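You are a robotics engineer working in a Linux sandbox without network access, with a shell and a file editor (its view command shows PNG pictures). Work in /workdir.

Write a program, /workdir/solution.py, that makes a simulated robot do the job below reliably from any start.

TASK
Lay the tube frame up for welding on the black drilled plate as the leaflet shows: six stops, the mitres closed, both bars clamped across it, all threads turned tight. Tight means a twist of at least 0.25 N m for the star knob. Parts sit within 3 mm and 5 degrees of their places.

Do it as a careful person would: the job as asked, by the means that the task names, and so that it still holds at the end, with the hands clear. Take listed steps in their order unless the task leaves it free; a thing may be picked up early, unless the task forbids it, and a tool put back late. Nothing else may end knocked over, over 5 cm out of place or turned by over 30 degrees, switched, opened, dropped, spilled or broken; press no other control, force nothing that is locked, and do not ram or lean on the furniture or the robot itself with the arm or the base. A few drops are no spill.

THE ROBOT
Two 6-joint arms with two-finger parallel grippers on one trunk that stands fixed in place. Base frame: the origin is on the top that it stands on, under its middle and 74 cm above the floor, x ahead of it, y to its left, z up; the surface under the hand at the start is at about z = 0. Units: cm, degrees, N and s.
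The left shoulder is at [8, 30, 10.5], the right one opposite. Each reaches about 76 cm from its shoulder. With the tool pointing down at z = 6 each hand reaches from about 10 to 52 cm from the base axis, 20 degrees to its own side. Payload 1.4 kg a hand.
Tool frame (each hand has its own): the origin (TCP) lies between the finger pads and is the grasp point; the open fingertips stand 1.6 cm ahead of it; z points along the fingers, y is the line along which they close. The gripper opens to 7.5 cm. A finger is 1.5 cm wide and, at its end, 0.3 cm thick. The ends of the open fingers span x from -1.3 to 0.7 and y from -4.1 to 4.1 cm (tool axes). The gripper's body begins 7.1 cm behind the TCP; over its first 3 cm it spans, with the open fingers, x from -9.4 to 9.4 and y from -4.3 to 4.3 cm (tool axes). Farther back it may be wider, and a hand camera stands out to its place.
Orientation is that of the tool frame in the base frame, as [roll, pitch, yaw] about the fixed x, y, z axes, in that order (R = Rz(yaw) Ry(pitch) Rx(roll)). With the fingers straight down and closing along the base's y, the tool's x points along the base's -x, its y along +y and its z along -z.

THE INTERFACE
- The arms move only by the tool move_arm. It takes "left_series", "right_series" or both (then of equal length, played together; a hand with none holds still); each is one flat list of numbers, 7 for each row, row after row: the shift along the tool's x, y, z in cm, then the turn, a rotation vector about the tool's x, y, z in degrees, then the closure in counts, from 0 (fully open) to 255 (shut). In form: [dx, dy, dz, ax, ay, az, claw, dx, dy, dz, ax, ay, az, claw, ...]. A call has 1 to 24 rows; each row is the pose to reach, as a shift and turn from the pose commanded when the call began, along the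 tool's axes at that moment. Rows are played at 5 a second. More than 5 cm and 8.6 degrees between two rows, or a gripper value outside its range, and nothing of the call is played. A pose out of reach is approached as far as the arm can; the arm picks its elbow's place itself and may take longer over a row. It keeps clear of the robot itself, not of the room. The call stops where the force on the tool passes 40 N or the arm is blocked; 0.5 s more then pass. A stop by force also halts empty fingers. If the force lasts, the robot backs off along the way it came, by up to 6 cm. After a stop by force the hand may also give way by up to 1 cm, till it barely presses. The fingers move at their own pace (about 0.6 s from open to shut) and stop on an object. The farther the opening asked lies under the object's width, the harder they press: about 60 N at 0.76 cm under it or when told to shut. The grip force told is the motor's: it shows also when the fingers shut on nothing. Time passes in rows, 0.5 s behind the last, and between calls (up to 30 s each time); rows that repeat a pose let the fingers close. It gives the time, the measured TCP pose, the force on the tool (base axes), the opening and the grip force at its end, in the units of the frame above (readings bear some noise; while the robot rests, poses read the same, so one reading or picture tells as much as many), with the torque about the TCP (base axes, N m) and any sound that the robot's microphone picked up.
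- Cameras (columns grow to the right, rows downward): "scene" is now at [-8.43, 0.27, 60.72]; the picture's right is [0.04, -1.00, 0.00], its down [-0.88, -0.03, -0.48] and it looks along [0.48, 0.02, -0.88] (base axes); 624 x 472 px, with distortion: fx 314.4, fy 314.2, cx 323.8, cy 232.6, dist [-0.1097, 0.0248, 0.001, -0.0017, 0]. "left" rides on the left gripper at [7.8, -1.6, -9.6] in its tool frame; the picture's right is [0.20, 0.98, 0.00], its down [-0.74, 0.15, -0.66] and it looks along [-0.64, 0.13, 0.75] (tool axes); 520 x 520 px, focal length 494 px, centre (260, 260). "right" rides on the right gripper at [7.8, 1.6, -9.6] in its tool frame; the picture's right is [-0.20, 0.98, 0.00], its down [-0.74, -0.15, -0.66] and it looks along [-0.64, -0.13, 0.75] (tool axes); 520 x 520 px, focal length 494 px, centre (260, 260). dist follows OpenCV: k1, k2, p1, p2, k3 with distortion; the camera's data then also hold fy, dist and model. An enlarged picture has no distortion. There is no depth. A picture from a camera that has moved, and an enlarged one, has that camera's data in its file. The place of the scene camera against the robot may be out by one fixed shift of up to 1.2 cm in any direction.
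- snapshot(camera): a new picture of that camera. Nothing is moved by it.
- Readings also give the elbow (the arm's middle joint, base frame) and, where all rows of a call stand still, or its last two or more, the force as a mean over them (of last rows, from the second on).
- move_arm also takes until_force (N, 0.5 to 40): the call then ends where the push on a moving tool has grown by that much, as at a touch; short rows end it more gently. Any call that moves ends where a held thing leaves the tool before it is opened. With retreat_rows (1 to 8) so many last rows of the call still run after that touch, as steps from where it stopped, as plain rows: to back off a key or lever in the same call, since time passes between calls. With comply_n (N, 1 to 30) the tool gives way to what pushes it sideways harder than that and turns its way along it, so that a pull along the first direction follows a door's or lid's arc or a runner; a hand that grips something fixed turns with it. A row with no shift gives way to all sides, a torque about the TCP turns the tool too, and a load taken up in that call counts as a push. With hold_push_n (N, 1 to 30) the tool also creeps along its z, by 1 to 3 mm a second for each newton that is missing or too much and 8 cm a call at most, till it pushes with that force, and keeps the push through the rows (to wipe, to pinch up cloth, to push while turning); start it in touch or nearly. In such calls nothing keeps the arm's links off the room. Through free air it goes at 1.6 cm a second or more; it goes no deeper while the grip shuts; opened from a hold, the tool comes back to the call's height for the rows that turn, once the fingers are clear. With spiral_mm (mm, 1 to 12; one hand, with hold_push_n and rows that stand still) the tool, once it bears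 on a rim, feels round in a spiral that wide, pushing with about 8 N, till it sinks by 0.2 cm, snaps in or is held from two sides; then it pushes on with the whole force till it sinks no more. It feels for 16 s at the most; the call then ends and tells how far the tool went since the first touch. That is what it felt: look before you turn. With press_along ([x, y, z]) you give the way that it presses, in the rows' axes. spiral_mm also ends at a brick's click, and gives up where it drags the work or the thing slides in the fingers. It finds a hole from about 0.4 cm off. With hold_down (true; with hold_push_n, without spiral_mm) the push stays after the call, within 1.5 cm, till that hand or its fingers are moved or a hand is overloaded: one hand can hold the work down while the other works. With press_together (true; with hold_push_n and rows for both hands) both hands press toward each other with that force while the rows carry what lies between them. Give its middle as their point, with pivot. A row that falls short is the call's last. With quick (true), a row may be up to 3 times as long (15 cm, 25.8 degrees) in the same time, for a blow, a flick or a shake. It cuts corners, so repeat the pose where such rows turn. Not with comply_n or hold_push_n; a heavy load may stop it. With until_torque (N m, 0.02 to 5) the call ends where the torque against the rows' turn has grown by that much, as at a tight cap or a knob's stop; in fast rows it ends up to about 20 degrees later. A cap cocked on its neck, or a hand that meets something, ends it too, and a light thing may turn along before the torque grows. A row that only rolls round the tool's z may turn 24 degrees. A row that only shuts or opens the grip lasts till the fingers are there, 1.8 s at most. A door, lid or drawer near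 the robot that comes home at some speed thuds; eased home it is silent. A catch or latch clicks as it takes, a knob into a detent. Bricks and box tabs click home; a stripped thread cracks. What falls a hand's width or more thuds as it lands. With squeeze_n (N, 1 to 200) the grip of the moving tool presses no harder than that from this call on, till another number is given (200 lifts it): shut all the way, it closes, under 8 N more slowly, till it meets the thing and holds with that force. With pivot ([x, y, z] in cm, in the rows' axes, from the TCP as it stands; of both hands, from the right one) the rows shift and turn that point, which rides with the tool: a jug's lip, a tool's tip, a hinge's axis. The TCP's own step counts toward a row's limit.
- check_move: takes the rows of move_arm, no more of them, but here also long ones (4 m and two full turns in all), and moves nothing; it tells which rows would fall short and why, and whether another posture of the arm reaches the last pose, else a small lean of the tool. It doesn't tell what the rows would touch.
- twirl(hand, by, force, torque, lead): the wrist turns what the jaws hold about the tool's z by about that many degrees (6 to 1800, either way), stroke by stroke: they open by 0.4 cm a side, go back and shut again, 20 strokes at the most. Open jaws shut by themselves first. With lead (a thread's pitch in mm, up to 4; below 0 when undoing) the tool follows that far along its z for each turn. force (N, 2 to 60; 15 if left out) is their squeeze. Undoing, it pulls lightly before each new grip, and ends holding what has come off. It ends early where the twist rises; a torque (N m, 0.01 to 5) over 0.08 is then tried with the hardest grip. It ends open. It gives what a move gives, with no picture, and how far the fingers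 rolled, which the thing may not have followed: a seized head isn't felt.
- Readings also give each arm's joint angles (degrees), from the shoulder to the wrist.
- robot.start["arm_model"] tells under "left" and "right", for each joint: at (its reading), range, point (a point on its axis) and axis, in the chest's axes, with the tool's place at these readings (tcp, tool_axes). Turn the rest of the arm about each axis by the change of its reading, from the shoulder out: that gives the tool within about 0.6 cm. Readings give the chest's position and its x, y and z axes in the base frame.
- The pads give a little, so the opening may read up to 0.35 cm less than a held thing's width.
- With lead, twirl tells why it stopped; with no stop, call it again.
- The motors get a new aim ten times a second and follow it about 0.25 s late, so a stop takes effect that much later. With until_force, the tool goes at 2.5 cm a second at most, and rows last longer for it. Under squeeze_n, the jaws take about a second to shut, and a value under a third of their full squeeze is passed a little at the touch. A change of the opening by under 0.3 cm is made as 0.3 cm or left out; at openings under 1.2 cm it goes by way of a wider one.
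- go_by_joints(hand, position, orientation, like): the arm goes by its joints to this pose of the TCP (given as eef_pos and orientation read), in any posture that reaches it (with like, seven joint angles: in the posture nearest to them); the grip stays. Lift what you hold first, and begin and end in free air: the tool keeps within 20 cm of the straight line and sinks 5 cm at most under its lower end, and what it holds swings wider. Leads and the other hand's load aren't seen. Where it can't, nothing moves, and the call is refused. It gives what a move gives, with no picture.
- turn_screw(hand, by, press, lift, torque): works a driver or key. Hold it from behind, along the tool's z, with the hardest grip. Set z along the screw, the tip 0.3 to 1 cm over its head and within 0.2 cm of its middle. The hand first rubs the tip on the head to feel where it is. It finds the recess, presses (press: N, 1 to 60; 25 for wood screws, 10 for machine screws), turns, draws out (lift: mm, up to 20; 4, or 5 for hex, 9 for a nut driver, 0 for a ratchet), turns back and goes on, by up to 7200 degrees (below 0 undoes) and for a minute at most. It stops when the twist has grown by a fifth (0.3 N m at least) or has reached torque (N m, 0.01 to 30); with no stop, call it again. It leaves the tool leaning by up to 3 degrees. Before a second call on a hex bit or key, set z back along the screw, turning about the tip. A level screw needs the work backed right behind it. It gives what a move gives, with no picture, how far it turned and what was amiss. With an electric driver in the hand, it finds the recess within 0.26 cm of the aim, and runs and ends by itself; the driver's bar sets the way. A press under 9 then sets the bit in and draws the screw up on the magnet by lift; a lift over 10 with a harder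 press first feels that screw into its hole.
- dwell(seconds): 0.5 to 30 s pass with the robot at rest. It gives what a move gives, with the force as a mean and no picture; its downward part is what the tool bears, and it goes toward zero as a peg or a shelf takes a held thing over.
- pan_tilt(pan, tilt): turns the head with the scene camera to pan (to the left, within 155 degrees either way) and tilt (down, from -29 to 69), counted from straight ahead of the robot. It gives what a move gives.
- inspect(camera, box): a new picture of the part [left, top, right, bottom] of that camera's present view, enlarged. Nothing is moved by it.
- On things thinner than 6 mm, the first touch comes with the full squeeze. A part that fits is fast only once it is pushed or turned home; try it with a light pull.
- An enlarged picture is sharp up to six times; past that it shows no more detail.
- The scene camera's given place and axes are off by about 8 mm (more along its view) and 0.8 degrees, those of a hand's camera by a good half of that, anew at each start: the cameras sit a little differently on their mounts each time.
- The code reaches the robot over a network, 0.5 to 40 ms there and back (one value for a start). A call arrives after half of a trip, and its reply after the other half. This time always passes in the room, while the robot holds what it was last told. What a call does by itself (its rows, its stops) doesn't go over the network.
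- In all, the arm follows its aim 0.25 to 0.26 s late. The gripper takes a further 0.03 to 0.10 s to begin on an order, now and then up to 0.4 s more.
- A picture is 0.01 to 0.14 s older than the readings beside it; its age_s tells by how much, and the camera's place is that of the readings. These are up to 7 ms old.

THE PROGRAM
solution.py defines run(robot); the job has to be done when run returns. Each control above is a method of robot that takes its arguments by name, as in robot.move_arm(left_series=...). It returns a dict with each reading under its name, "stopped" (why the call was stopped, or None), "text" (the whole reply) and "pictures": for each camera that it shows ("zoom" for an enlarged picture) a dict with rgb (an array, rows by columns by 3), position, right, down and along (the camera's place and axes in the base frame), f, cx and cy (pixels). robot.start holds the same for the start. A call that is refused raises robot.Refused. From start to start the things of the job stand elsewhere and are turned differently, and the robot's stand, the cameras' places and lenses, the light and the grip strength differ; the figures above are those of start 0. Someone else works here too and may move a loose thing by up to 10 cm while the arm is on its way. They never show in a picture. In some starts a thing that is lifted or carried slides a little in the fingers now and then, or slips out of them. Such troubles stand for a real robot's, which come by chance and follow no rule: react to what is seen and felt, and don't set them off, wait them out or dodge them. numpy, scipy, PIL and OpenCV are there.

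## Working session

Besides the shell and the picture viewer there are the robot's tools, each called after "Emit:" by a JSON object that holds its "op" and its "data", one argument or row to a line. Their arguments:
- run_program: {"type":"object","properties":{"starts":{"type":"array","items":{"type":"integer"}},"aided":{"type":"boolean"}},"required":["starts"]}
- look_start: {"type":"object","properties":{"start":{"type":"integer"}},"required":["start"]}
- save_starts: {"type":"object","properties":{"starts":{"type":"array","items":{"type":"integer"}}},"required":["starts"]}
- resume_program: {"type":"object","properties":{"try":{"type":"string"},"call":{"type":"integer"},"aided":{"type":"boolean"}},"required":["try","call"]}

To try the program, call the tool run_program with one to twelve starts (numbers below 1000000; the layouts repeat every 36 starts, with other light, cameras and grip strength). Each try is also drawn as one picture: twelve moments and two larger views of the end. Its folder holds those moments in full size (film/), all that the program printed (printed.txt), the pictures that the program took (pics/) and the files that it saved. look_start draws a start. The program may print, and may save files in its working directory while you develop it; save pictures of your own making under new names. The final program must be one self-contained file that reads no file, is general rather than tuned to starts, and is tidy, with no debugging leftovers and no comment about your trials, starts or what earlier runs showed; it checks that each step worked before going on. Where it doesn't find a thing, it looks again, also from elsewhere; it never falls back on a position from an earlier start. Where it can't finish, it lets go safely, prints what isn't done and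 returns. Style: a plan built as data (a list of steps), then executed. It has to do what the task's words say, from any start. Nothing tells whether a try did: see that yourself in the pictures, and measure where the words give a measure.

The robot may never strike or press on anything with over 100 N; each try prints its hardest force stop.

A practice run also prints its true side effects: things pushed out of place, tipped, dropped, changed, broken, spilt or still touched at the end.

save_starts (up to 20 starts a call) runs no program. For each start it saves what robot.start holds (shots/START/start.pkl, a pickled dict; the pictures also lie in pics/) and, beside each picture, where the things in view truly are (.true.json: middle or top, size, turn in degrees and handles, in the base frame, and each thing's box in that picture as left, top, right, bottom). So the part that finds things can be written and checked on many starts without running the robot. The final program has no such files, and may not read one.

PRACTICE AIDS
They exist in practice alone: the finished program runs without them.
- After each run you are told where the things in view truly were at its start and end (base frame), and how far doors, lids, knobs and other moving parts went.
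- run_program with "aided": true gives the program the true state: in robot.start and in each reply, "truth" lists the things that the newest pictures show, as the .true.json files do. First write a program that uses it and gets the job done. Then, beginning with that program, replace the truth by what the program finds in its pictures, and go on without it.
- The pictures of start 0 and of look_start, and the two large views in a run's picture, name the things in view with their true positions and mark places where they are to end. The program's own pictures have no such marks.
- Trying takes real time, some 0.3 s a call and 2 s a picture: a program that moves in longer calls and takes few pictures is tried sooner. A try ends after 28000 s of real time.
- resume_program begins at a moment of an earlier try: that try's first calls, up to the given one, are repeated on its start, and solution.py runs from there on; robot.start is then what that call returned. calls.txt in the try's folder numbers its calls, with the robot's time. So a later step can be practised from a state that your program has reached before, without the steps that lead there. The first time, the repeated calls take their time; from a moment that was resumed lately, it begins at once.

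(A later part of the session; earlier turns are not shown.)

```bash
cd /workdir/dev; cat parts/f_arm.py
```

```text
# ---------------------------------------------------------------- an arm
# The readings come from the motors. Where the tool truly is follows from them by a model with these errors: the
# foot's pose (6), the joints' zeros (6), the camera's seat (6), the joints' give under load (6) and their play (6).

ERROR_SPREAD = np.array([1.2, 1.2, 1, 0.7, 0.7, 1, 0.01, 0.7, 0.9, 2, 2, 2.5, 0.3, 0.3, 0.6, 0.35, 0.35, 0.35,
                         0.01, 0.03, 0.06, 0.1, 0.15, 0.01, 0.04, 0.02, 0.02, 0.02, 0.03, 0.03])
GIVE = np.array([0, 0.06, 0.18, 0.3, 0.5, 0])
PLAY = np.array([0.13, 0.03, 0.02, 0.02, 0.05, 0.05])
FRICTION = np.array([0.17, 0.65, 0.5, 0.42, 0.35, 0.33])
SOFTNESS = np.array([0.72, 0.72, 0.72, 5.7, 5.7, 5.7])
NO_LOAD = np.zeros(6)
RUN_UP = 1.2
SHORT = "fell short"
PARKED = np.array([146.0, 40.0, 30.0, 60.0, 0.0, 0.0])
CAMERA_AXES = np.array([(0.2025, 0.979, 0), (-0.738, 0.153, -0.657), (-0.6435, 0.133, 0.754)]).T
HAND_BALLS = np.array([(-1, 3.8, -5.3, 2.6), (-1, 0, -5.3, 2.6), (-1, -3.8, -5.3, 2.6), (-5.6, 3.8, -7.8, 2.5),
                       (-5.6, -3.8, -7.8, 2.5), (4.9, -1.9, -10.8, 2.0), (7.4, -1.6, -11.3, 2.2), (0, 0, 0.5, 0.3)])
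LINK_BALLS = [np.array([(2.6, 0, 2.7, 4.9), (1.6, 0, 6.8, 4.8), (2.5, 0, 10, 4.2)]),
              np.array([(2.7, 0, 3.4, 3.0), (1.3, 0, 8.1, 2.5), (1.1, 0, 11.8, 3.0), (0.5, 0, 16, 3.5), (0, 0, 21, 4.0)])]
LINK_SKINS = [skin_of(corners, 2.5) for corners in LINK_SLABS]
LINK_SKINS[1] = LINK_SKINS[1][LINK_SKINS[1][:, 2] > 12]


class Setback(Exception):
    """A step has not worked out this time."""


class Barred(Setback):
    """The hand cannot go on as it was meant to, but nothing has been disturbed."""


def camera_seat(side):
    mirror = np.array([1, SIDES[side], 1])
    axes = CAMERA_AXES * mirror[:, None] * (SIDES[side], 1, 1)
    return pose((7.8, -1.6, -9.6) * mirror, Rotation.from_matrix(axes).as_matrix())


@lru_cache(None)
def hand_skin(opening, spacing):
    slabs = hand_slabs(opening)
    return np.vstack([skin_of(corners, spacing if k < 2 else 2.0) for k, corners in enumerate(slabs)])


def carried(frames, points):
    """The points as each of the frames carries them."""
    return points @ np.swapaxes(frames[..., :3, :3], -1, -2) + frames[..., None, :3, 3]


class Arm:
    """Moves one arm by poses in the plate's frame; held is the part in its fingers, placed in the tool frame."""

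    def __init__(self, robot, side, base):
        self.robot, self.side, self.base = robot, side, base
        self.errors, self.certainty = np.zeros(len(ERROR_SPREAD)), np.diag(ERROR_SPREAD ** -2.0)
        self.sightings = []
        self.way, self.trim, self.push = np.zeros(6), np.zeros(6), np.zeros(3)
        self.held, self.claw, self.aim, self.adrift, self.other = None, 0, None, False, None
        self.note(robot.start)

    def note(self, reply):
        """Takes the joint angles that agree best with a reply's rounded angles and its pose."""
        self.reply, sign = reply, SIDES[self.side]
        self.opening = reply[self.side + "_opening"]
        pan, shoulder, _, elbow, wrist, swing, roll = reply[self.side + "_joint angles"]
        told = np.array([-sign * pan, shoulder, elbow, wrist, sign * (swing - 90), sign * roll])
        rotation = Rotation.from_euler("xyz", reply[self.side + "_orientation"], degrees=True).as_matrix()
        back = inverse(pose(reply[self.side + "_eef_pos"], rotation))
        misses = step_of(back @ forward(self.side, told + np.eye(7, 6, -1) * 0.01)) / np.repeat([0.012, 0.045], 3)
        slope = (misses[1:] - misses[0]).T / 0.01
        self.q = told - np.linalg.solve(slope.T @ slope + np.eye(6) / 0.035 ** 2, slope.T @ misses[0])
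        return reply

    @property
    def load(self):
        """The held part's middle, and its weight together with what the room pushes back."""
        centre, mass = (self.held.middle, self.held.kind.mass) if self.held else (0 * Z, 0.0)
        return np.append(centre, mass * GRAVITY - self.push @ self.base[:3, :3])

    @property
    def posture(self):
        """The readings without the play that the joints have taken up."""
        return self.q - (PLAY + self.errors[24:]) * self.way

    def foot(self, errors):
        return self.base @ nudge_about(pose(arm_foot(self.side)), errors)

    def bend(self, q, way, load, errors):
        """What the joints truly stand beyond their readings."""
        return errors[6:12] + (GIVE + errors[18:24]) * joint_loads(self.side, q, load) - (PLAY + errors[24:]) * way

    def true_links(self, q):
        return [self.foot(self.errors) @ frame
                for frame in links(self.side, q + self.bend(q, self.way, self.load, self.errors))]

    def camera_at(self, q, way, load, errors):
        tool = self.foot(errors) @ forward(self.side, q + self.bend(q, way, load, errors))
        return tool @ camera_seat(self.side) @ nudge(errors[12:18])

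    @property
    def tool(self):
        return self.true_links(self.q)[-1]

    @property
    def camera(self):
        return self.camera_at(self.q, self.way, self.load, self.errors)

    def joints_at(self, tools):
        """The postures at which the tool stands in these poses."""
        true = joints_for(self.side, inverse(self.foot(self.errors)) @ tools)
        return true - self.bend(true - self.errors[6:12], 0, self.load, self.errors)

    def joints_near(self, tools, room=0.5, leans=(2, -2, 4, -4, 7, -7, 10, -10, 14, -14)):
        """The same, but where the reach ends the tool leans about its TCP, by the first angle that leaves that room."""
        postures = self.joints_at(tools)
        axes = np.cross(unit((tools[:, :3, 3] - apply(self.base, arm_foot(self.side))) * (1, 1, 0)), Z)
        for lean in leans:
            short = np.flatnonzero(joint_room(postures) < room)
            if len(short):
                leaned = tools[short]
                leaned[:, :3, :3] = Rotation.from_rotvec(axes[short] * math.radians(lean)).as_matrix() @ leaned[:, :3, :3]
                leaned = self.joints_at(leaned)
                better = joint_room(leaned) >= room
                postures[short[better]] = leaned[better]
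        return postures

    @property
    def parked(self):
        return PARKED * (SIDES[self.side], 1, 1, 1, 1, 1)

    @property
    def is_parked(self):
        return np.abs(self.q - self.parked).max() < 4

    def solids(self, q=None):
        frames = self.true_links(self.q if q is None else q)
        pieces = [(frames[-1], corners) for corners in hand_slabs(self.opening)] + list(zip(frames, LINK_SLABS))
        return [moved(solid(corners), frame) for frame, corners in pieces]

    def look(self, screens):
        view = View(self.robot.snapshot(camera=self.side)["pictures"][self.side])
        view.frame = self.camera
        view.screens = screens + self.solids()[:2]
        return view

    def learn(self, view, anchor):
        """Fits the errors anew, with one more view whose camera has been found from the plate's holes."""
        doubt = inverse(view.certainty)[:6, :6] + np.diag(np.repeat([0.03, 0.07], 3) ** 2)
        self.sightings.append((self.q, self.way, self.load, pose(anchor), view.frame, np.linalg.cholesky(inverse(doubt)).T))
        q, way, load, pivot, frame, weight = (np.array(column) for column in zip(*self.sightings))
        back, ahead = inverse(pivot), inverse(frame) @ pivot

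        def residual(errors):
            return np.einsum("nij,nj->ni", weight, step_of(back @ self.camera_at(q, way, load, errors) @ ahead)).ravel()

        for scale in (30, 5, 1) if len(q) < 12 else (1,):
            self.errors, self.certainty = solve(residual, self.errors, ERROR_SPREAD * scale ** 0.5, scale, 4)
        self.misfits = np.linalg.norm(residual(self.errors).reshape(-1, 6), axis=1)

    # ------------------------------------------------------------ moving

    def rejoin(self):
        """Makes the commanded pose known, which a call that ended by itself leaves open."""
        self.aim = forward(self.side, self.q)
        angles = Rotation.from_matrix(self.aim[:3, :3]).as_euler("xyz", degrees=True)
        try:
            self.note(self.robot.go_by_joints(hand=self.side, position=self.aim[:3, 3].tolist(), orientation=angles.tolist(),
                                              like=list(self.reply[self.side + "_joint angles"])))
            self.adrift = False
        except self.robot.Refused:
            self.adrift = True

    def send(self, steps, **options):
        """Plays rows that are counted from the commanded pose; gives why they were cut short, if they were.

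        An arm that sags far counts as blocked too, but then the reply names nothing that it is on.
        """
        rows = np.column_stack([np.reshape(steps, (-1, 6)), np.full(len(steps), self.claw)])
        before = self.q
        reply = self.note(self.robot.move_arm(**{self.side + "_series": rows.ravel().tolist()}, **options))
        stopped = SHORT if re.search("out of reach|was blocked;", reply["text"]) else reply["stopped"]
        if stopped:
            self.aim = None
            self.other.aim = None if reply["stopped"] else self.other.aim
            self.way = np.where(np.abs(self.q - before) > 0.1, np.sign(self.q - before), self.way)
        elif self.aim is not None:
            self.aim = self.aim @ nudge(rows[-1])
        return stopped

    def play(self, orders, retries=2, **options):
        """Commands these joint angles in turn; says whether it came to their end, which only until_torque may prevent.

        Where a row falls a little short, it goes on with the next.
        """
        if self.aim is None:
            self.rejoin()
        orders = np.vstack([joints_for(self.side, self.aim), np.clip(orders, JOINT_LOW - 1.5, JOINT_HIGH + 1.5)])
        tools = forward(self.side, orders)
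        steps = np.linalg.norm(step_of(inverse(tools[:-1]) @ tools[1:]).reshape(-1, 2, 3), axis=2)
        counts = (steps / (4.4, 7.8) / (3 if options.get("quick") else 1)).max(1).astype(int) + 1
        orders = np.vstack([np.linspace(start, end, count + 1)[1:] for start, end, count in zip(orders, orders[1:], counts)])
        tools, played = forward(self.side, orders[:24]), 24
        stopped = self.send(step_of(inverse(self.aim) @ tools), **options)
        if stopped == SHORT:
            misses = np.linalg.norm((tools - forward(self.side, self.q))[:, :3, 3], axis=1)
            row = re.search(r"(?:can:|stopped in) row (\d+)|$", self.reply["text"])[1]
            played = 24 if misses[-1] < 1.8 else int(row or len(tools))
            if misses[-1] >= 1.8 and (misses[played - 1] > 2.5 or not retries):
                raise Barred(f"the {self.side} hand cannot get to a pose on its way")
        elif stopped and "torque" in stopped and "until_torque" in options:
            return False
        elif stopped:
            raise Setback(f"the {self.side} arm was stopped: {stopped}")
        return len(orders) <= played or self.play(orders[played:], max(retries - bool(stopped), 0), **options)

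    def follow(self, path, **options):
        """Takes the joints along a path of postures, each led by its friction, its play and its sag under the load."""
        path, ways, last = np.array(path), [], self.posture
        for q in path:
            moving = np.abs(q - last) > 0.1
            self.way, last = np.where(moving, np.sign(q - last), self.way), np.where(moving, q, last)
            ways.append(self.way)
        sag = SOFTNESS * torques_of(links(self.side, path), 6, self.load[:3], self.load[3:])
        return self.play(path + self.trim - sag + (FRICTION + PLAY + self.errors[24:]) * ways, **options)

    def swing(self, goal):
        """Goes straight by the joints."""
        if self.adrift:
            self.rejoin()
        self.trim = np.zeros(6)
        fine = forward(self.side, np.linspace(self.q, goal, 41))
        steps = step_of(inverse(fine[:-1]) @ fine[1:]) / np.repeat([3.2, 6.5], 3)
        count = math.ceil(40 * np.linalg.norm(steps.reshape(-1, 3), axis=1).max())
        self.follow(np.linspace(self.posture, goal, max(count, 1) + 1)[1:])

    def line(self, poses, stride):
        """Postures along straight lines from the first of the poses through the others."""
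        tools = []
        for start, goal in zip(poses, poses[1:]):
            distance, angle = gap(start, goal)
            count = max(1, math.ceil(distance / stride), math.ceil(angle / 5))
            tools += [between(start, goal, (k + 1) / count) for k in range(count)]
        path = self.joints_near(np.array(tools))
        if joint_room(path).min() < -1:
            raise Setback(f"a pose is out of the {self.side} arm's reach")
        return path

    def slide(self, goal, stride=1.0):
        self.follow(self.line([self.tool, goal], stride))

    def stroke(self, mark, up=Z, onward=(), stride=0.4):
        """Comes down through the pose mark, and on through others, with every joint under way so that none sticks."""
        start = shifted(mark, RUN_UP * up)
        before, run_up = self.line([self.tool, start], 1.5), self.line([start, mark], 0.3)
        way = np.where(np.abs(run_up[-1] - run_up[-2]) > 0.03, np.sign(run_up[-1] - run_up[-2]), 1)
        aside = -way * np.maximum(0, 0.9 - way * (run_up[-1] - before[-1]))
        self.follow([*before + aside * np.linspace(0, 1, len(before) + 1)[1:, None], before[-1] + aside,
                     *run_up + aside * np.linspace(1, 0, len(run_up) + 1)[1:, None],
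                     *(self.line([mark, *onward], stride) if onward else [])])

    def allows(self, path):
        """Whether the robot's guard against meeting itself lets the arm go to the end of a path."""
        if self.aim is None:
            self.rejoin()
        rows = np.column_stack([step_of(inverse(self.aim) @ forward(self.side, path)), np.full(len(path), self.claw)])
        return "would meet" not in self.robot.check_move(**{self.side + "_series": rows.ravel().tolist()})["text"]

    def take_up(self, goal):
        """Notes by how much the joints have missed a pose in free air, for the next moves at this place."""
        self.trim += np.clip(0.7 * (self.joints_near(goal[None])[0] - self.posture), -0.8, 0.8)

    def relax(self):
        """Tells the joints to be where they are, so that the hand presses on nothing."""
        self.push = np.zeros(3)
        self.play([self.q] * 2)

    def set_fingers(self, opening, rows=4, **options):
        self.claw = round(255 * (1 - opening / FULL_OPENING))
        self.send(np.zeros((rows, 6)), **options)

    # ------------------------------------------------------------ finding a way

    def own_room(self, path):
        """For each posture, how far the hand and its load are from where the arm would meet itself."""
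        frames, balls = links(self.side, path), HAND_BALLS * (1, SIDES[self.side], 1, 1)
        if self.held:
            balls = np.vstack([balls, np.insert(apply(self.held.frame, self.held.kind.skin), 3, 1.0, 1)])
        hand = carried(frames[-1], balls[:, :3])[:, :, None]
        return np.min([(np.linalg.norm(hand - carried(frame, own[:, :3])[:, None], axis=3) - balls[:, 3:] - own[:, 3]).min((1, 2))
                       for frame, own in zip(frames, LINK_BALLS)], 0)

    def clearances(self, path, solids, opening=None):
        """For each posture, its distance from each of the solids and, last, from the arm itself."""
        if len(path) > 60:
            return in_batches(lambda postures: self.clearances(postures, solids, opening), path, 60)
        frames = self.true_links(path)
        skin = hand_skin(round(opening or self.opening, 1), 1.2)
        if self.held:
            skin = np.vstack([skin, apply(self.held.frame, self.held.kind.skin)])
        points = np.concatenate([carried(frames[-1], skin)] + [carried(frames[k], LINK_SKINS[k]) for k in (1, 2, 3)], 1)
        return np.stack([distance_to([planes], points).min(1) for planes in solids] + [self.own_room(path) - 1.0], 1)

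    def find_way(self, goal, solids, margin, count):
        """Postures that lead to the goal, if so many random ones yield a way; at either end the margin may narrow."""
        ends = np.array([self.q, goal])
        room, tools = self.clearances(ends, solids), forward(self.side, ends)

        def free(path):
            steps = step_of(inverse(tools)[:, None] @ forward(self.side, path))
            away = np.linalg.norm(steps[..., :3], axis=2) + 0.1 * np.linalg.norm(steps[..., 3:], axis=2)
            needed = np.minimum(margin, (room[:, None] - 0.3 + 0.12 * away[..., None]).min(0))
            return (self.clearances(path, solids) > needed).all(1)

        def passable(first, second):
            count = 3 + int(np.abs((second - first) * JOINT_WEIGHTS).sum() / 3)
            path = np.linspace(first, second, count)[1:-1]
            return free(path[::4]).all() and free(path).all()

        if passable(*ends):
            return [goal]
        dice = np.random.default_rng(count)
        nodes = np.vstack([ends + (0, -rise, -rise * fold, 0, 0, 0) for rise in (8, 18, 32) for fold in (-0.7, 0, 0.7)]
                          + [(pan, *posture, 0, roll) for pan in ends[:, 0] for roll in ends[:, 5] for posture in TUCKS]
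                          + [ends[0] + dice.random((count, 6)) * (goal - self.q) + dice.normal(0, 1, (count, 6)) * SCATTER])
        nodes = nodes[joint_room(nodes) > 0]
        nodes = np.vstack([ends, nodes[free(nodes)]])
        lengths = np.linalg.norm((nodes[:, None] - nodes) * JOINT_WEIGHTS, axis=2) + 6
        lengths[0, 1] = lengths[1, 0] = np.inf
        checked = set()
        for _ in range(2 * count):
            total, before = dijkstra(lengths, indices=1, return_predecessors=True)
            if np.isinf(total[0]):
                break
            route = [0]
            while route[-1] != 1:
                route.append(before[route[-1]])
            for a, b in zip(route, route[1:]):
                if (a, b) not in checked and not passable(nodes[a], nodes[b]):
                    lengths[a, b] = lengths[b, a] = np.inf
                    break
                checked.add((a, b))
            else:
                return list(nodes[route[1:]])
        return []


JOINT_WEIGHTS = np.array([1, 1, 0.8, 0.5, 0.5, 0.3])
SCATTER = np.array([15, 22, 22, 22, 15, 25])
TUCKS = [(-20, 105, 60), (-40, 110, 70), (-10, 75, 70), (10, 55, 70), (-30, 70, 80), (-45, 130, 80), (0, 40, 60)]
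```

```bash
cd /workdir/dev; cat parts/g_room.py; cat expD.py
```

```text
# ---------------------------------------------------------------- the bench

TABLE = np.array([[0, 0, 1.0, 0]])
CLUTTER = np.array([[0, 0, 1.0, -5.5]])
WALL = np.array([[-1.0, 0, 0, 42]])
NEXT_TABLES = [solid(slab((-32, 60), (75 * sign, 200 * sign), (-5, 30))) for sign in (-1, 1)]
WIDE_DOUBT = np.array([2.0, 2.0, 1.5, 3.0, 3.0, 3.0])
FINE_DOUBT = np.array([0.3, 0.3, 0.3, 0.5, 0.5, 0.5])
SEARCH_GRID = level_grid(ZONE_LOW, ZONE_HIGH, 0.5, 1 / 1.5).reshape(-1, 3)
SEARCH_GRID[on_plate(SEARCH_GRID), 2] += PLATE_TOP


class Head:
    """The scene camera; fix takes its told poses into the plate's frame."""

    def __init__(self, robot):
        self.robot = robot
        self.wide = View(robot.start["pictures"]["scene"])
        self.fix = inverse(rough_plate(self.wide)[0])

    def enlarged(self, box):
        view = View(self.robot.inspect(camera="scene", box=[int(edge) for edge in box])["pictures"]["zoom"])
        view.frame = self.fix @ view.told
        return view

    def zoom(self, point, reach):
        """An enlarged picture of what lies within reach of a point."""
        self.wide.frame = self.fix @ self.wide.told
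        size = np.array([self.wide.width, self.wide.height])
        half = size / 2 * np.clip(2.2 * reach * self.wide.scale_at(point) / self.wide.height, 1 / 6, 1)
        middle = np.clip(self.wide.project(point), half, size - half)
        return self.enlarged([*middle - half, *middle + half])

    def panorama(self):
        width, height = self.wide.width, self.wide.height
        tiles = [self.enlarged([left, top, left + width // 3, top + height // 3])
                 for top in np.linspace(0.06, 0.66, 3) * height for left in np.linspace(0, width * 2 // 3, 4)]
        view = stitch(self.wide, tiles, 3)
        view.frame = self.fix @ view.told
        return view

    def register(self, view, doubt):
        if fit_holes(view, PLATE_TOP * Z, doubt) < 8:
            return False
        self.fix = view.frame @ inverse(view.told)
        return True


class Bench:
    """What is known of the work place, all in the plate's frame."""

    def __init__(self, robot):
        self.robot = robot
        self.head = Head(robot)
        self.loose, self.placed, self.tight = [], {}, set()
        self.failures, self.phantoms, self.carry = [], [], None
        self.dice = np.random.default_rng(0)
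        view = self.head.panorama()
        if not self.head.register(view, WIDE_DOUBT):
            raise Setback("the drilled plate is not to be seen")
        self.base = base_from(view)
        self.arms = {side: Arm(robot, side, self.base) for side in SIDES}
        self.arms["left"].other, self.arms["right"].other = self.arms["right"], self.arms["left"]
        self.fixtures = plate_solids() + stand_solids(self.base) + [find_leaflet(view)]
        self.take_stock(view)

    def parts(self):
        return self.loose + list(self.placed.values())

    def solids(self, without=()):
        return self.fixtures + [planes for part in self.parts() if part not in without for planes in part.solids]

    def arm_solids(self, without=None):
        return [planes for arm in self.arms.values() if arm is not without for planes in arm.solids()]

    def parked_solids(self, without=None):
        return [planes for arm in self.arms.values() if arm is not without for planes in arm.solids(arm.parked)]

    def tall_solids(self, arm):
        """The leaflet, the head's stand, what may stand on the next tables, and the other arm when it is parked."""
        return self.fixtures[:-4:-1] + NEXT_TABLES + self.parked_solids(arm)

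    def screens(self, without=None):
        """What hides parts that lie loose; nothing is looked for behind the table's edge."""
        return self.fixtures + self.arm_solids(without) + [moved(solid(slab((-60, -4.5), (-120, 120), (-1, 6))), self.base)]

    def empty_holes(self):
        return HOLES[distance_to([planes for part in self.parts() for planes in part.solids], HOLES + 0.3 * Z) > 0.7]

    def missing(self):
        """How many parts of each kind are not accounted for."""
        known = self.parts() + ([self.carry.part] if self.carry else [])
        counts = {kind: count - sum(part.kind is kind for part in known) for kind, count in (KIT | {BLOCK: 1}).items()}
        return {kind: count for kind, count in counts.items() if count > 0}

    def enrol(self, parts):
        """Adds the surest of these parts to the loose ones, as far as any are missing and there is room for them.

        A beam whose two ends have been seen also takes the place of one that showed only one.
        """
        for part in sorted(parts, key=lambda part: 0.25 * any(alike(part, other) for other in self.phantoms) - part.merit):
            if distance_to(self.screens(), part.middle) < 0 or any(overlap(part, other) or overlap(other, part) for other in self.parts()):
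                continue
            unsure = [other for other in self.loose if other.kind is part.kind and other.ends < 0.8 < min(part.ends, part.support)]
            if unsure and part.kind not in self.missing():
                self.loose.remove(min(unsure, key=lambda other: other.merit))
            if part.kind in self.missing():
                self.loose.append(part)

    def take_stock(self, view):
        """Brings the list of loose parts up to date with a wide view."""
        view.screens = self.screens()
        hidden = [part for part in self.loose if judge(Part(part.kind, part.frame), [view]).seen < 0.5
                  and part not in self.phantoms]
        self.loose, self.unseen = [], ~view.shows(SEARCH_GRID)
        for kinds in ((BLOCK, BAR), (LONG_TUBE, SHORT_TUBE, PIN, KNOB)):
            view.screens = self.screens() + [planes for part in self.parts() for planes in part.solids]
            found = find_parts(view, [kind for kind in kinds if kind in self.missing()], self.parts())
            self.enrol(found + [part for part in hidden if part.kind in kinds])
        trace("stock", [(part.kind.name[:6], *apply(inverse(self.base), part.middle).round(1).tolist(), round(part.tilt), round(float(part.merit), 2)) for part in self.loose],
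              {kind.name: count for kind, count in self.missing().items()})

    def travel(self, arm, goal, without=()):
        """Takes an arm to a posture, round all that is known and well over what may lie unseen."""
        solids = self.solids(without) + self.arm_solids(arm) + [TABLE, CLUTTER, WALL, *NEXT_TABLES]
        margin = 2.0 if len(arm.sightings) > 3 else 4.5
        for share, count in ((1, 60), (0.7, 150), (0.4, 400)):
            way = arm.find_way(goal, solids, share * margin, count)
            for posture in way:
                arm.swing(posture)
            if way:
                return
        raise Setback(f"no free way for the {arm.side} arm")

    def use(self, arm):
        """Parks every arm but this one."""
        for other in self.arms.values():
            if other is not arm and not other.is_parked:
                self.travel(other, other.parked)

    def sight_plate(self, arm, doubt=FINE_DOUBT, without=()):
        """A picture from the hand whose camera is found from the holes; it also tells of the arm's errors."""
        view = arm.look(self.solids(without))
        anchor = view.on_level(np.array([view.width * 0.5, view.height * 0.6]), PLATE_TOP)
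        anchor[:2] = np.clip(anchor[:2], -PLATE_HALF, PLATE_HALF)
        expected = view.frame
        view.holes = fit_holes(view, anchor, doubt, self.empty_holes(), doubt is WIDE_DOUBT)
        if view.holes >= (4 if doubt is WIDE_DOUBT else 2):
            arm.learn(view, anchor)
        else:
            view.frame = expected
        return view

    def vantages(self, arm, aims, distance):
        """Free postures from which the hand's camera looks at one or another of these points."""
        shares = self.dice.uniform(-1, 1, (6000, 4))
        aims = self.dice.choice(aims, len(shares))
        tools = hinge(2, heading(aims - apply(self.base, arm_foot(arm.side))) + 105 * shares[:, 0]) \
            @ hinge(1, -12 - 30 * shares[:, 1]) @ hinge(0, 25 * shares[:, 2]) @ pose(rotation=FINGERS_DOWN)
        sight = tools[:, :3, :3] @ (-0.5, 0, 0.87)
        tools[:, :3, 3] = aims - sight * (distance + 7 * shares[:, 3:]) - tools[:, :3, :3] @ (7.8, 0, -9.6)
        postures = arm.joints_at(tools)
        postures = postures[(joint_room(postures) > 3) & (sight[:, 2] < -0.45)][:400]
        return postures[arm.clearances(postures, self.solids() + [CLUTTER, WALL, *NEXT_TABLES]).min(1) > 4.5]

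    def shown_from(self, arm, posture, points):
        """Which of the points the hand's camera would have well in view."""
        camera = arm.camera_at(posture, 0, NO_LOAD, arm.errors)
        right, down, along = apply(inverse(camera), points).T
        shown = (np.abs(right) < 0.43 * along) & (np.abs(down + 0.1 * along) < 0.33 * along) & (along < 55)
        column = moved(solid(LINK_SLABS[0]), arm.true_links(posture)[0])
        shown[shown] = ~screened(self.fixtures + [column], points[shown], camera[:3, 3], 0)
        return shown

    def search(self, kinds):
        """Looks for missing parts from the hands, first where the head cannot see."""
        free = distance_to(self.screens(), SEARCH_GRID + Z) > 0.7
        points, unseen = SEARCH_GRID[free], self.unseen[free]
        beside = on_plate(points, 4) & ~on_plate(points)
        weights = 1.0 + 10 * unseen + 60 * beside * (unseen + 0.1)
        options = [(arm, posture, self.shown_from(arm, posture, points)) for arm in self.arms.values()
                   for aims, distance in ((points, 34), (points[beside], 28)) for posture in self.vantages(arm, aims, distance)[:120]]
        glimpsed = []
        for _ in range(16):
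            wanted = [kind for kind in self.missing() if kind in kinds]
            arm, posture, shown = max(options, key=lambda option: weights[option[2]].sum() * (1 if option[0].is_parked else 1.5))
            if not wanted or weights[shown].sum() < 30:
                break
            weights[shown] *= 0.05
            self.use(arm)
            self.travel(arm, posture)
            view = arm.look(self.screens(arm) + self.solids() + arm.solids()[5:7])
            found = [part for part in find_parts(view, wanted, self.parts()) if part.seen > 0.25 and part.merit > 0.55]
            self.enrol([part for part in found if part.merit > 0.72 or any(alike(part, other) for other in glimpsed)])
            glimpsed += found
            trace("search", arm.side, view.on_level(view.centre, 0), [(p.kind.name, p.middle.round(1).tolist(), round(float(p.merit), 2)) for p in found], {kind.name: count for kind, count in self.missing().items()})
        self.enrol(glimpsed)

    def calibrate(self, arm):
        """Looks at the plate from the postures that tell most about the arm's errors."""
        self.use(arm)
        postures = self.vantages(arm, level_grid((-7, -12), (7, 12), PLATE_TOP, 1).reshape(-1, 3), 27)
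        cameras = arm.camera_at(postures, 0, NO_LOAD, arm.errors)
        slopes = np.stack([step_of(inverse(cameras) @ arm.camera_at(postures, 0, NO_LOAD, arm.errors + 1e-3 * axis))
                           for axis in np.eye(len(arm.errors))], 2) / 1e-3 / np.repeat([0.04, 0.1], 3)[:, None]
        gains, unused = np.swapaxes(slopes, 1, 2) @ slopes, np.ones(len(postures), bool)
        for _ in range(min(16, len(postures))):
            choice = np.where(unused, np.linalg.slogdet(arm.certainty + gains)[1], -np.inf).argmax()
            unused[choice] = False
            self.travel(arm, postures[choice])
            self.sight_plate(arm, WIDE_DOUBT)
            if len(arm.sightings) >= 9 and np.sort(arm.misfits)[7] < 8:
                return
        raise Setback(f"the {arm.side} hand's camera does not find the plate")

LIMIT[0]=900; MOST_SETBACKS=5
def _rec(robot,b,tag,view,kind,hand=None,held=None):
    t=robot.snapshot(camera='scene').get('truth')
    n=robot.n; checkpoint(b,tag)
    cv2.imwrite(f'drop_{n}.png',view.rgb[...,::-1]); v={k:x for k,x in view.__getstate__().items() if k not in ('rgb','table')}
    hd=None
    if hand is not None: hd=dict(hand.__getstate__())
    pickle.dump(dict(view=v,truth=t,kind=kind.name,hand=hd,held=held),open(f'drop_{n}.pkl','wb'))
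def _drop(robot,b,kind,rng,done):
    mine=[p for p in b.loose if p.kind is kind and any(alike(p,o) for o in done['orig'])]
    if not mine: return
    others=[p for p in b.loose if p.kind is kind and p not in mine]
    keep=b.loose; b.loose=[p for p in keep if p not in others]; b.fixtures[0:0]=[pl for p in others for pl in p.solids]; nf=sum(len(p.solids) for p in others)
    carry=plan_carry(b,kind); del b.fixtures[:nf]; b.loose=keep
    if not carry: return
    done['orig']=[o for o in done['orig'] if not alike(o,carry.part)]
    grip(b,carry); arm=carry.arm; rise(arm,6.0)
    rel=carry.release if carry.number is not None or rng.random()<0.3 else None
    goal=arm.joints_near(np.array([shifted(carry.release,6*Z)]))[0]
    solids=b.solids()+b.arm_solids(arm)+[TABLE,CLUTTER,WALL,*NEXT_TABLES]
    way=arm.find_way(goal,solids,2.0,60) or arm.find_way(goal,solids,1.0,150)
    pts=np.vstack([np.linspace(p,q,20) for p,q in zip([arm.q]+way,way)]); L=np.r_[0,np.cumsum(np.linalg.norm(np.diff(forward(arm.side,pts)[:,:3,3],axis=0),axis=1))]
    k=min(np.searchsorted(L,L[-1]*rng.uniform(0.15,1.1)),len(pts)-1)
    for q in way[:k//20]+[pts[k]]: arm.swing(q)
    held=arm.tool@arm.held.frame; w=width_of(arm.held); arm.held=b.carry=None
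    k2=min(np.searchsorted(L,L[k]+9),len(pts)-1,k//20*20+19)
    if k2>k and rng.random()<0.7: arm.claw=round(255*(1-(w+0.6)/7.5)); arm.swing(pts[k2])
    else: arm.set_fingers(w+0.5)
    robot.dwell(seconds=2); arm.set_fingers(7.0)
    hand=arm.look(b.solids())
    try: rise(arm,3.0)
    except Setback: pass
    b.use(None); view=b.head.panorama(); b.head.register(view,FINE_DOUBT); _rec(robot,b,'drop',view,kind,hand,held); b.take_stock(view)
def _run(robot):
    s=int(sum(abs(x) for x in robot.start['left_joint angles']+robot.start['left_eef_pos']+robot.start['right_eef_pos'])*1000); rng=np.random.default_rng(s)
    b=Bench(robot); full=list(PLAN); stage=int(rng.choice([4,5,5,7,7,9]))
    print('stage',stage); PLAN[stage:]=[]; execute(b,0)
    b.use(None); view=b.head.panorama(); b.head.register(view,FINE_DOUBT); _rec(robot,b,'before',view,PIN); b.take_stock(view)
    done=dict(orig=list(b.loose))
    for kind in {4:[KNOB,KNOB,PIN,PIN,PIN,PIN,BAR,SHORT_TUBE,LONG_TUBE,BAR,PIN,PIN],5:[LONG_TUBE,KNOB,KNOB,LONG_TUBE,BAR,SHORT_TUBE,BAR,SHORT_TUBE],7:[SHORT_TUBE,KNOB,KNOB,BAR,SHORT_TUBE,BAR],9:[BAR,KNOB,KNOB,BAR]}[stage]:
        try: _drop(robot,b,kind,rng,done)
        except (Setback,robot.Refused) as e:
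            print('trouble',kind.name,str(e)[:60]); free_hands(b)
            if b.carry: stand_down(b)
def run(robot): guarded(_run,Proxy(robot))
```

```bash
cd /workdir/dev; cat parts/h_grips.py
```

```text
# ---------------------------------------------------------------- choosing grips

HOVER = 4.8
PICK_GAPS = (1.4, 0.85, 0.55, 0.35)
RELEASE_GAP = 0.4
RELAY_COST = 30.0
DRAG_COST = 50.0
STOP_HEIGHT = 3.2
DIP = 5.0
WINDING_STEP = 7.2
TUBE_TOP = PLATE_TOP + 2.5
BAR_TOP = TUBE_TOP + 1.4
SLOTS = {
    PIN: [flat_pose(x, y, PLATE_TOP - PIN_SHANK, 0) for x, y in ((-10, -10), (-10, 10), (10, -10), (10, 10), (0, -15), (0, 15))],
    LONG_TUBE: [flat_pose(7.45 * sign, 0, PLATE_TOP, 90 * sign) for sign in (-1, 1)],
    SHORT_TUBE: [flat_pose(0, 12.45 * sign, PLATE_TOP, 90 + 90 * sign) for sign in (-1, 1)],
    BAR: [flat_pose(*stud, TUBE_TOP, 0) for stud in STUDS],
    KNOB: [flat_pose(*stud, BAR_TOP, 0) for stud in STUDS],
}


class Handling:
    """The ways to hold a kind of part: tool poses in its frame with their costs, and the turns that leave it the same."""

    def __init__(self, width, entry, spins, styles, skews=(4, 8)):
        self.width, self.entry, self.skews = width, entry, skews
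        self.spins = hinge(2, np.arange(spins) * 360 / spins)
        self.grips, self.costs = (np.array(column) for column in zip(*styles))


def tip_drop(lean):
    """How far the lowest corner of a leaning finger lies under the TCP."""
    lean = math.radians(lean)
    return FINGER_TIP * math.cos(lean) + max(0.7 * math.sin(lean), -0.5 * math.sin(lean))


def beam_styles(kind, offsets, yaws):
    return [(tool_pose((offset, 0, clear + tip_drop(lean)), yaw, lean), (lean / 25) ** 2 + (offset / 2.4) ** 2 + 2 * clear)
            for offset in offsets for yaw in yaws for lean in (-25, -12, 0, 10, 20, 30, 40) for clear in (0.3, 0.4 * kind.size[2])]


def round_styles(leans, lows):
    return [(tool_pose((0, 0, low + tip_drop(lean)), 0, lean), (lean / 25) ** 2 + 2 * (lean < -20) + 1.5 * (low - lows[0]))
            for lean in leans for low in lows]


def lying_styles():
    """Grips with the fingertips, which keep off the table beside a lying pin: across its head, or by its two ends."""
    styles = [(hinge(0, side, PIN.middle) @ tool_pose(0.85 * Z, 0), 6.0) for side in (-90, 90)]
    for lean in (-118, -110, -100, -90, -75, -60, -52, -46, -42, 58, 63, 70, 80, 90, 105, 120, 132):
        slant = lean - math.copysign(90, lean)
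        back = (tip_drop(slant) - 0.9) / math.cos(math.radians(slant))
        styles += [(tool_pose(level * Z, 0, lean) @ pose(-back * Z), cost) for level, cost in ((4.0, 5.0), (2.5, 10.0))]
    return styles


HANDLING = {
    PIN: Handling(2.4, 2.8, 24, round_styles((-40, -25, -12, 0, 12, 25, 33, 40, 50, 60), (2.6, 3.4, 4.2)) + lying_styles(),
                  skews=(12, 24, 33)),
    LONG_TUBE: Handling(2.5, 3.8, 1, beam_styles(LONG_TUBE, (-9, -6, -4, -2, 0, 2, 4, 6, 9), (0, 180))),
    SHORT_TUBE: Handling(2.5, 3.8, 1, beam_styles(SHORT_TUBE, (-4.2, -3.6, -3, 0, 3, 3.6, 4.2), (0, 180))),
    BAR: Handling(2.6, 3.0, 2, beam_styles(BAR, (-6.5, -4, -2, 0, 2, 4, 6.5), (0,))),
    KNOB: Handling(3.9, 1.6, 24, round_styles((-25, -12, 0, 12, 25, 33, 40), (0.7, 1.5))),
}


def span(kind, grips):
    """The width between the pads, for tool poses in the part's frame."""
    return np.where(np.abs(grips[..., 2, 1]) > 0.7, kind.size[2], HANDLING[kind].width)


@dataclass
class Reach:
    """For each style of grip, how an arm best holds a part in one place: the cost, the tool pose and the opening."""
    cost: np.ndarray
    tool: np.ndarray
    opening: np.ndarray


@dataclass
class Carry:
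    cost: float
    arm: Arm
    part: Part
    style: int
    grasp: np.ndarray
    opening: float
    slot: np.ndarray
    release: np.ndarray
    number: int = None
    setbacks: int = 0


@dataclass
class Drag:
    cost: float
    arm: Arm
    part: Part
    grasp: np.ndarray
    opening: float
    route: np.ndarray


def way_out(tools):
    """The direction nearest to straight up in which the open fingers slide off a part."""
    across = tools[..., :3, 1]
    return unit(Z - across * across[..., 2:])


def raised(tools, height):
    tools = tools.copy()
    tools[..., :3, 3] += height * way_out(tools)
    return tools


def over_table(tools):
    """Whether the fingertips, the rails and the camera all keep over the table."""
    corners = np.array([(0.7, 0, FINGER_TIP), (-0.5, 0, FINGER_TIP), (-9.4, 0, -4.3), (9.6, 0, -9.2)])
    return (carried(tools, corners)[..., 2].min(-1) > 0.1) & (np.abs(tools[..., 2, 1]) < 0.62)


def strain(arm, tools, straight):
    """Cost of the postures for these poses, from which the hand must rise straight by so much and then to a hover."""
    room = joint_room(arm.joints_at(tools)) - 2
    able = room > 0
    if able.any():
        room[able] = np.minimum(room[able], joint_room(arm.joints_at(raised(tools[able], straight))) - 1)
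        room[able] *= joint_room(arm.joints_near(raised(tools[able], HOVER + 0.5))) > 0
    return np.where(room > 0, 12 / (np.abs(room) + 3), np.inf)


def winding_path(arm, tool, axis):
    """Postures in which the hand turns clockwise from a pose about an upright axis, half a turn at most.

    Far out it leans a little, to leave the wrist room.
    """
    tools = pose(axis) @ hinge(2, np.arange(25) * -WINDING_STEP) @ pose(-axis) @ tool
    path = arm.joints_near(tools, 3.0, np.arange(0.5, 5.1, 0.5))
    return path[np.minimum.accumulate(joint_room(path)) > 2]


def finger_room(opening, solids, tools):
    """The room that the hand has to spare in these poses, among solids and over the table."""
    skin = hand_skin(opening, 0.45)
    points = carried(tools, skin)
    extra = 0.5 * (skin[:, 2] < -4)
    return np.minimum((distance_to(solids, points) - extra).min(1), (points[..., 2] - extra).min(1) * 2) - 0.15


def crowding(bench, arm, tools, opening):
    """Cost of how near the arm comes to tall things and to itself, in these poses and over them."""
    far = np.min([arm.clearances(arm.joints_near(raised(tools, height)), bench.tall_solids(arm), opening)
                  for height in (0, HOVER)], 0)
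    least = far.min(1)
    return np.where((far[:, 0] > 0.2) & (least > -1.2), 5 * ramp(least, 4, 1) + 12 * ramp(least, 1.5, -1.2), np.inf)


def misgivings(bench, tools):
    """Cost of how near these poses are to ones that have not worked out."""
    apart = [((step_of(inverse(failed) @ tools) / np.repeat([1.5, 15], 3)) ** 2).sum(-1) for failed in bench.failures]
    return sum(6 * np.exp(-square / 2) + 10 * np.exp(-square * 8) for square in apart)


def reach_for(bench, arm, kind, frame, gaps, without=(), styles=True, skew=0.0):
    """How the arm can hold a part that lies in this frame, with one of these gaps beside each finger.

    With skew the hand leans sideways by so many degrees, and tips the part as it shuts.
    """
    handling = HANDLING[kind]
    tools = frame @ handling.spins @ nudge_about(pose(1.6 * kind.middle), skew * np.eye(6)[3]) @ handling.grips[:, None]
    widths = np.broadcast_to(span(kind, handling.grips)[:, None] + abs(skew) / 20, tools.shape[:2])
    cost, opening = np.full(widths.shape, np.inf), np.zeros(widths.shape)
    able = np.reshape(styles, (-1, 1)) & over_table(tools)
    cost[able] = strain(arm, tools[able], handling.entry if on_plate(frame[:3, 3]) else 1.5) + 10 * tools[able][:, 2, 1] ** 2
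    for width in np.unique(widths[np.isfinite(cost)]):
        able = np.isfinite(cost) & (widths == width)
        near = [planes for planes in bench.solids(without) if distance_to([planes], apply(frame, kind.skin)).min() < 15]
        spaces = np.minimum(gaps, (FULL_OPENING - width) / 2)
        rooms = np.array([in_batches(partial(finger_room, width + 2 * space, near), tools[able], 25) for space in spaces])
        costs = np.where(rooms > 0, 0.5 / (np.abs(rooms) + 0.05) + 1.5 / spaces[:, None], np.inf)
        cost[able] += costs.min(0) + 4 * abs(skew) / max(handling.skews)
        opening[able] = width + 2 * spaces[costs.argmin(0)]
    able = np.isfinite(cost)
    if able.any():
        cost[able] += crowding(bench, arm, tools[able], np.median(opening[able])) + misgivings(bench, tools[able])
    if on_plate(frame[:3, 3]):
        holes = carried(inverse(tools @ camera_seat(arm.side)), bench.empty_holes())
        slopes = holes[..., :2] / np.abs(holes[..., 2:])
        cost += 6 / (1 + ((np.abs(slopes[..., 0]) < 0.45) & (np.abs(slopes[..., 1] - 0.13) < 0.33)).sum(-1))
    if kind is KNOB and frame[2, 3] > TUBE_TOP:
        steps = np.array([len(winding_path(arm, tool, frame[:3, 3])) for tool in raised(tools[able], 0.6)])
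        cost[able] += np.where(steps > 10, (25 - steps) / 2, np.inf)
    best = np.arange(len(cost)), cost.argmin(1)
    return Reach(cost[best], tools[best], opening[best])


def pick_reach(bench, arm, part):
    """A part that is in hand already can only be held as it is; one in a tight spot or far out may be taken askew."""
    carry, handling = bench.carry, HANDLING[part.kind]
    count = len(handling.grips)
    if carry and carry.part is part:
        cost = np.where((np.arange(count) == carry.style) & (arm is carry.arm), 0.0, np.inf)
        return Reach(cost, np.tile(carry.grasp, (count, 1, 1)), np.full(count, carry.opening))
    reach = reach_for(bench, arm, part.kind, part.frame, PICK_GAPS, [part])
    if part.tilt < 45 and not on_plate(part.middle) and reach.cost.min() > 9:
        for skew in np.outer((-1, 1), handling.skews).ravel():
            other = reach_for(bench, arm, part.kind, part.frame, PICK_GAPS, [part], -handling.grips[:, 2, 2] > 0.8, skew)
            better = other.cost < reach.cost
            for mine, theirs in zip(vars(reach).values(), vars(other).values()):
                mine[better] = theirs[better]
    return reach


def place_reach(bench, arm, kind, slot, parts, styles=True):
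    """Parts that lie in the slot already are no obstacles.

    A knob goes onto its stud from an upright hand, a beam from one whose camera looks down on it.
    """
    gone = [part for part in parts if overlap(part, Part(kind, slot))]
    if kind is not PIN and on_plate(slot[:3, 3]):
        upright, forward_lean = -HANDLING[kind].grips[:, 2, 2], -HANDLING[kind].grips[:, 2, 0]
        styles = styles & (upright > 0.999 if kind is KNOB else forward_lean < 0.4)
    return reach_for(bench, arm, kind, slot, (RELEASE_GAP,), gone, styles)


def carry_of(arm, part, pick, place):
    cost = pick.cost + place.cost + HANDLING[part.kind].costs
    style = cost.argmin()
    slot = place.tool[style] @ inverse(HANDLING[part.kind].grips[style])
    return Carry(cost[style], arm, part, style, pick.tool[style], pick.opening[style], slot, place.tool[style])


def spare_holes(bench):
    return [pose(hole - PIN_SHANK * Z) for hole in bench.empty_holes() if all(norm((hole - slot[:3, 3])[:2]) > 1 for slot in SLOTS[PIN])]


def spots_for(bench, part, shunned):
    """Frames in which a part may be put by for a new grip: on the free table, and for a pin in a spare hole."""
    kind = part.kind
    yaws = np.arange(0, 180 if kind is BAR else 1 if kind is KNOB else 360, 20.0)
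    rest = hinge(1, 90, (-2.7, 0, 1.2)) if kind is PIN else np.eye(4)
    places = apply(bench.base, level_grid((6, -56), (56, 57), 0, 1 / 3).reshape(-1, 3))
    solids = bench.solids([part]) + bench.parked_solids() + [planes - (0, 0, 0, 5) for planes in shunned]
    places = places[(distance_to(solids, places) > 4) & (np.abs(places[:, 1]) < 48)]
    frames = np.array([pose(place) for place in places])[:, None] @ hinge(2, yaws) @ rest
    frames = frames.reshape(-1, 4, 4)
    spine = np.outer(np.linspace(-0.5, 0.5, 9), kind.size * (X if kind.oblong else Z)) + kind.middle
    room = distance_to(solids, carried(frames, spine)).min(1) - kind.size[1] / 2
    frames, costs = frames[room > 1.5], 6 / room[room > 1.5] + 6 * (kind is PIN)
    if kind is PIN and not shunned and not (bench.carry and bench.carry.setbacks > 3):
        frames, costs = np.concatenate([frames, spare_holes(bench)]), np.append(costs, np.zeros(len(spare_holes(bench))))
    return frames, costs + misgivings(bench, frames)


def rough_costs(arm, kind, frames, style_costs):
    """What it costs at best to reach each of the frames with one of the cheapest styles, things around aside."""
    handling = HANDLING[kind]
    spins = handling.spins[::max(1, len(handling.spins) // 8)]
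    costs, tries = np.full(len(frames), np.inf), np.zeros(len(frames))
    for style in np.argsort(style_costs)[:np.isfinite(style_costs).sum()]:
        tools = frames[:, None] @ spins @ handling.grips[style]
        able = over_table(tools) & (np.abs(tools[..., 2, 1]) < 0.1) & (tries < 10)[:, None]
        cost = np.full(able.shape, np.inf)
        cost[able] = strain(arm, tools[able], 1.5)
        costs, tries = np.minimum(costs, cost.min(1) + style_costs[style]), tries + able.any(1)
    return costs


def remoteness(frames):
    """Stands in for the cost of getting a part into a slot from frames in which no grip will do it."""
    return 60 + np.linalg.norm(frames[..., :2, 3] - (-20, 0), axis=-1) / 2


def plan_relay(bench, part, picks, places, limit=np.inf, shunned=()):
    """A carry to a spot, well off the shunned solids, from which the rest of the part's way costs less than limit."""
    kind, own = part.kind, HANDLING[part.kind].costs
    ends = {arm: own + np.min([place.cost for (other, _), place in places.items() if other is arm], 0) for arm in picks}
    if kind is PIN and part.tilt > 45:
        for arm, hole in product(picks, spare_holes(bench)[::2]):
            ends[arm] = np.minimum(ends[arm], own + 15 + place_reach(bench, arm, kind, hole, [part], own > 4.5).cost)
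    frames, costs = spots_for(bench, part, shunned)
    there = np.min([rough_costs(arm, kind, frames, pick.cost + own) for arm, pick in picks.items()], 0)
    onward = np.min([remoteness(frames), *(rough_costs(arm, kind, frames, ends[arm]) for arm in picks)], 0)
    rough = np.where(onward < limit, costs + there + onward, np.inf)
    options = []
    for spot in np.argsort(rough)[:30]:
        if np.isinf(rough[spot]) or sum(carry.cost < 60 for carry in options) >= 3:
            break
        carry = min((carry_of(arm, part, pick, place_reach(bench, arm, kind, frames[spot], [part], np.isfinite(pick.cost)))
                     for arm, pick in picks.items()), key=lambda carry: carry.cost)
        if np.isfinite(carry.cost):
            rest = min(remoteness(frames[spot]),
                       *((reach_for(bench, arm, kind, frames[spot], PICK_GAPS, [part]).cost + ends[arm]).min() for arm in picks))
            carry.cost += costs[spot] + rest
            options += [carry] * bool(rest < limit)
    return min(options, key=lambda carry: carry.cost, default=None)


def open_slots(bench, kind):
    return {number: slot for number, slot in enumerate(SLOTS[kind]) if (kind, number) not in bench.placed}


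def picks_of(bench, part):
    return {arm: pick_reach(bench, arm, part) for arm in bench.arms.values()}


def places_of(bench, kind, parts):
    return {(arm, number): place_reach(bench, arm, kind, slot, parts)
            for arm in bench.arms.values() for number, slot in open_slots(bench, kind).items()}


def plan_carry(bench, kind):
    """The next carry of a part of this kind: into an open slot where one grip does it, else to a spot between, if any."""
    if bench.carry and bench.carry.part.kind is not kind:
        return plan_aside(bench, bench.carry.part, kind)
    parts = [bench.carry.part] if bench.carry else [part for part in bench.loose if part.kind is kind]
    numbers = [number for number, slot in open_slots(bench, kind).items()
               if bench.carry or not any(overlap(Part(kind, slot), other) for other in bench.loose if other.kind is not kind)]
    places = places_of(bench, kind, parts)
    picks = {part: picks_of(bench, part) for part in parts}
    direct = [[min((carry_of(arm, part, pick, places[arm, number]) for arm, pick in picks[part].items()), key=lambda carry: carry.cost)
               for number in numbers] for part in parts]
    for carry in (carry for row in direct for carry in row):
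        blocked = any(overlap(other, Part(kind, carry.slot)) for other in bench.loose if other is not carry.part)
        if blocked or bench.carry and bench.carry.setbacks >= 2:
            carry.cost = np.inf
    costs = np.array([[min(carry.cost, RELAY_COST) for carry in row] for row in direct]).reshape(len(parts), len(numbers))
    for row, column in sorted(zip(*linear_sum_assignment(costs)), key=lambda pair: costs[pair]):
        part, carry = parts[row], direct[row][column]
        if min(pick.cost.min() for pick in picks[part].values()) > DRAG_COST:
            continue
        carry.number = numbers[column]
        limit = min(carry.cost - 8, np.inf if bench.carry else remoteness(part.frame) - 2)
        relay = plan_relay(bench, part, picks[part], places, limit) if carry.cost >= RELAY_COST else None
        if relay and relay.cost < carry.cost + 10:
            return relay
        if np.isfinite(carry.cost):
            return carry
    return None


def claimed(bench, kind):
    """The solids of the loose parts of a kind, and of its open slots."""
    parts = [part for part in bench.loose if part.kind is kind] + [Part(kind, slot) for slot in open_slots(bench, kind).values()]
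    return [planes for part in parts for planes in part.solids]


def plan_aside(bench, part, kind):
    """A carry that takes a part out of the way of another kind."""
    return plan_relay(bench, part, picks_of(bench, part), places_of(bench, part.kind, [part]), shunned=claimed(bench, kind))


def plan_clearing(bench, kind):
    """A carry that takes away the nearest of the parts that hem in those of this kind, if any."""
    gaps = {part: distance_to(claimed(bench, kind), apply(part.frame, part.kind.skin)).min()
            for part in bench.loose if part.kind in KIT and part.kind is not kind and not bench.carry}
    carries = (plan_aside(bench, part, kind) for part in sorted(gaps, key=gaps.get) if gaps[part] < 4.5)
    return next(filter(None, carries), None)


def plan_drags(bench, arm, part):
    """Pinches anywhere on a part, however askew, with motions round the arm's foot that drag it into the open."""
    kind, others = part.kind, bench.solids([part])
    skin, axis = apply(part.frame, kind.skin), part.frame[:3, 0 if kind.oblong else 2]
    spots = part.middle + np.outer((-0.3, 0, 0.3), axis) * kind.size.max()
    spots[:, 2] = np.maximum(spots[:, 2] - 1.2, skin[:, 2].min() + 0.4)
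    tools = np.array([tool_pose(spot, yaw, lean) @ pose(-FINGER_TIP * Z)
                      for spot in spots for yaw in range(0, 360, 10) for lean in (-20, -8, 0, 20, 40)])
    costs = strain(arm, tools, 1.5) + misgivings(bench, tools) + 10 * np.abs(tools[:, :3, 1] @ axis)
    tools, costs = tools[np.isfinite(costs)], costs[np.isfinite(costs)]
    feet = {side: apply(bench.base, arm_foot(side)) for side in SIDES}
    foot, outward, shares = feet[arm.side], (part.middle - feet[arm.side]) * (1, 1, 0), np.linspace(0.2, 1, 5)
    routes = np.array([[pose(foot + 0.3 * Z) @ hinge(2, math.degrees(arc * share / norm(outward))) @ pose(unit(outward) * out * share ** 3 - foot)
                        for share in shares] for arc in (-12, -8, -4, 0, 4, 8, 12) for out in (-6, 0, 5, 8) if arc or out])
    rooms = distance_to(others, carried(routes, skin)).min(2)
    radii = np.linalg.norm(carried(routes[:, -1], part.middle[None]) - list(feet.values()), axis=2).min(1)
    tolls = np.where(rooms.min(1) > 0.1, 8 / np.maximum(rooms[:, -1], 0.1) + 3 * np.abs(radii - np.clip(radii, 18, 42)), np.inf)
    for opening in (4.2, 5.4, 6.6) * bool(len(tools)):
        room = in_batches(partial(finger_room, opening, others + part.solids), tools, 25)
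        totals = costs + crowding(bench, arm, tools, opening) + np.where(room > -0.1, 0.5 / (np.abs(room + 0.1) + 0.1), np.inf)
        for best, route in product(np.argsort(totals)[:3], np.argsort(tolls)[:6]):
            poses = routes[route] @ tools[best]
            if finger_room(opening - 2, others, poses).min() > -0.1:
                cost = totals[best] + tolls[route] + strain(arm, poses, 1.5).max()
                yield Drag(cost, arm, part, tools[best], opening, routes[route])
```

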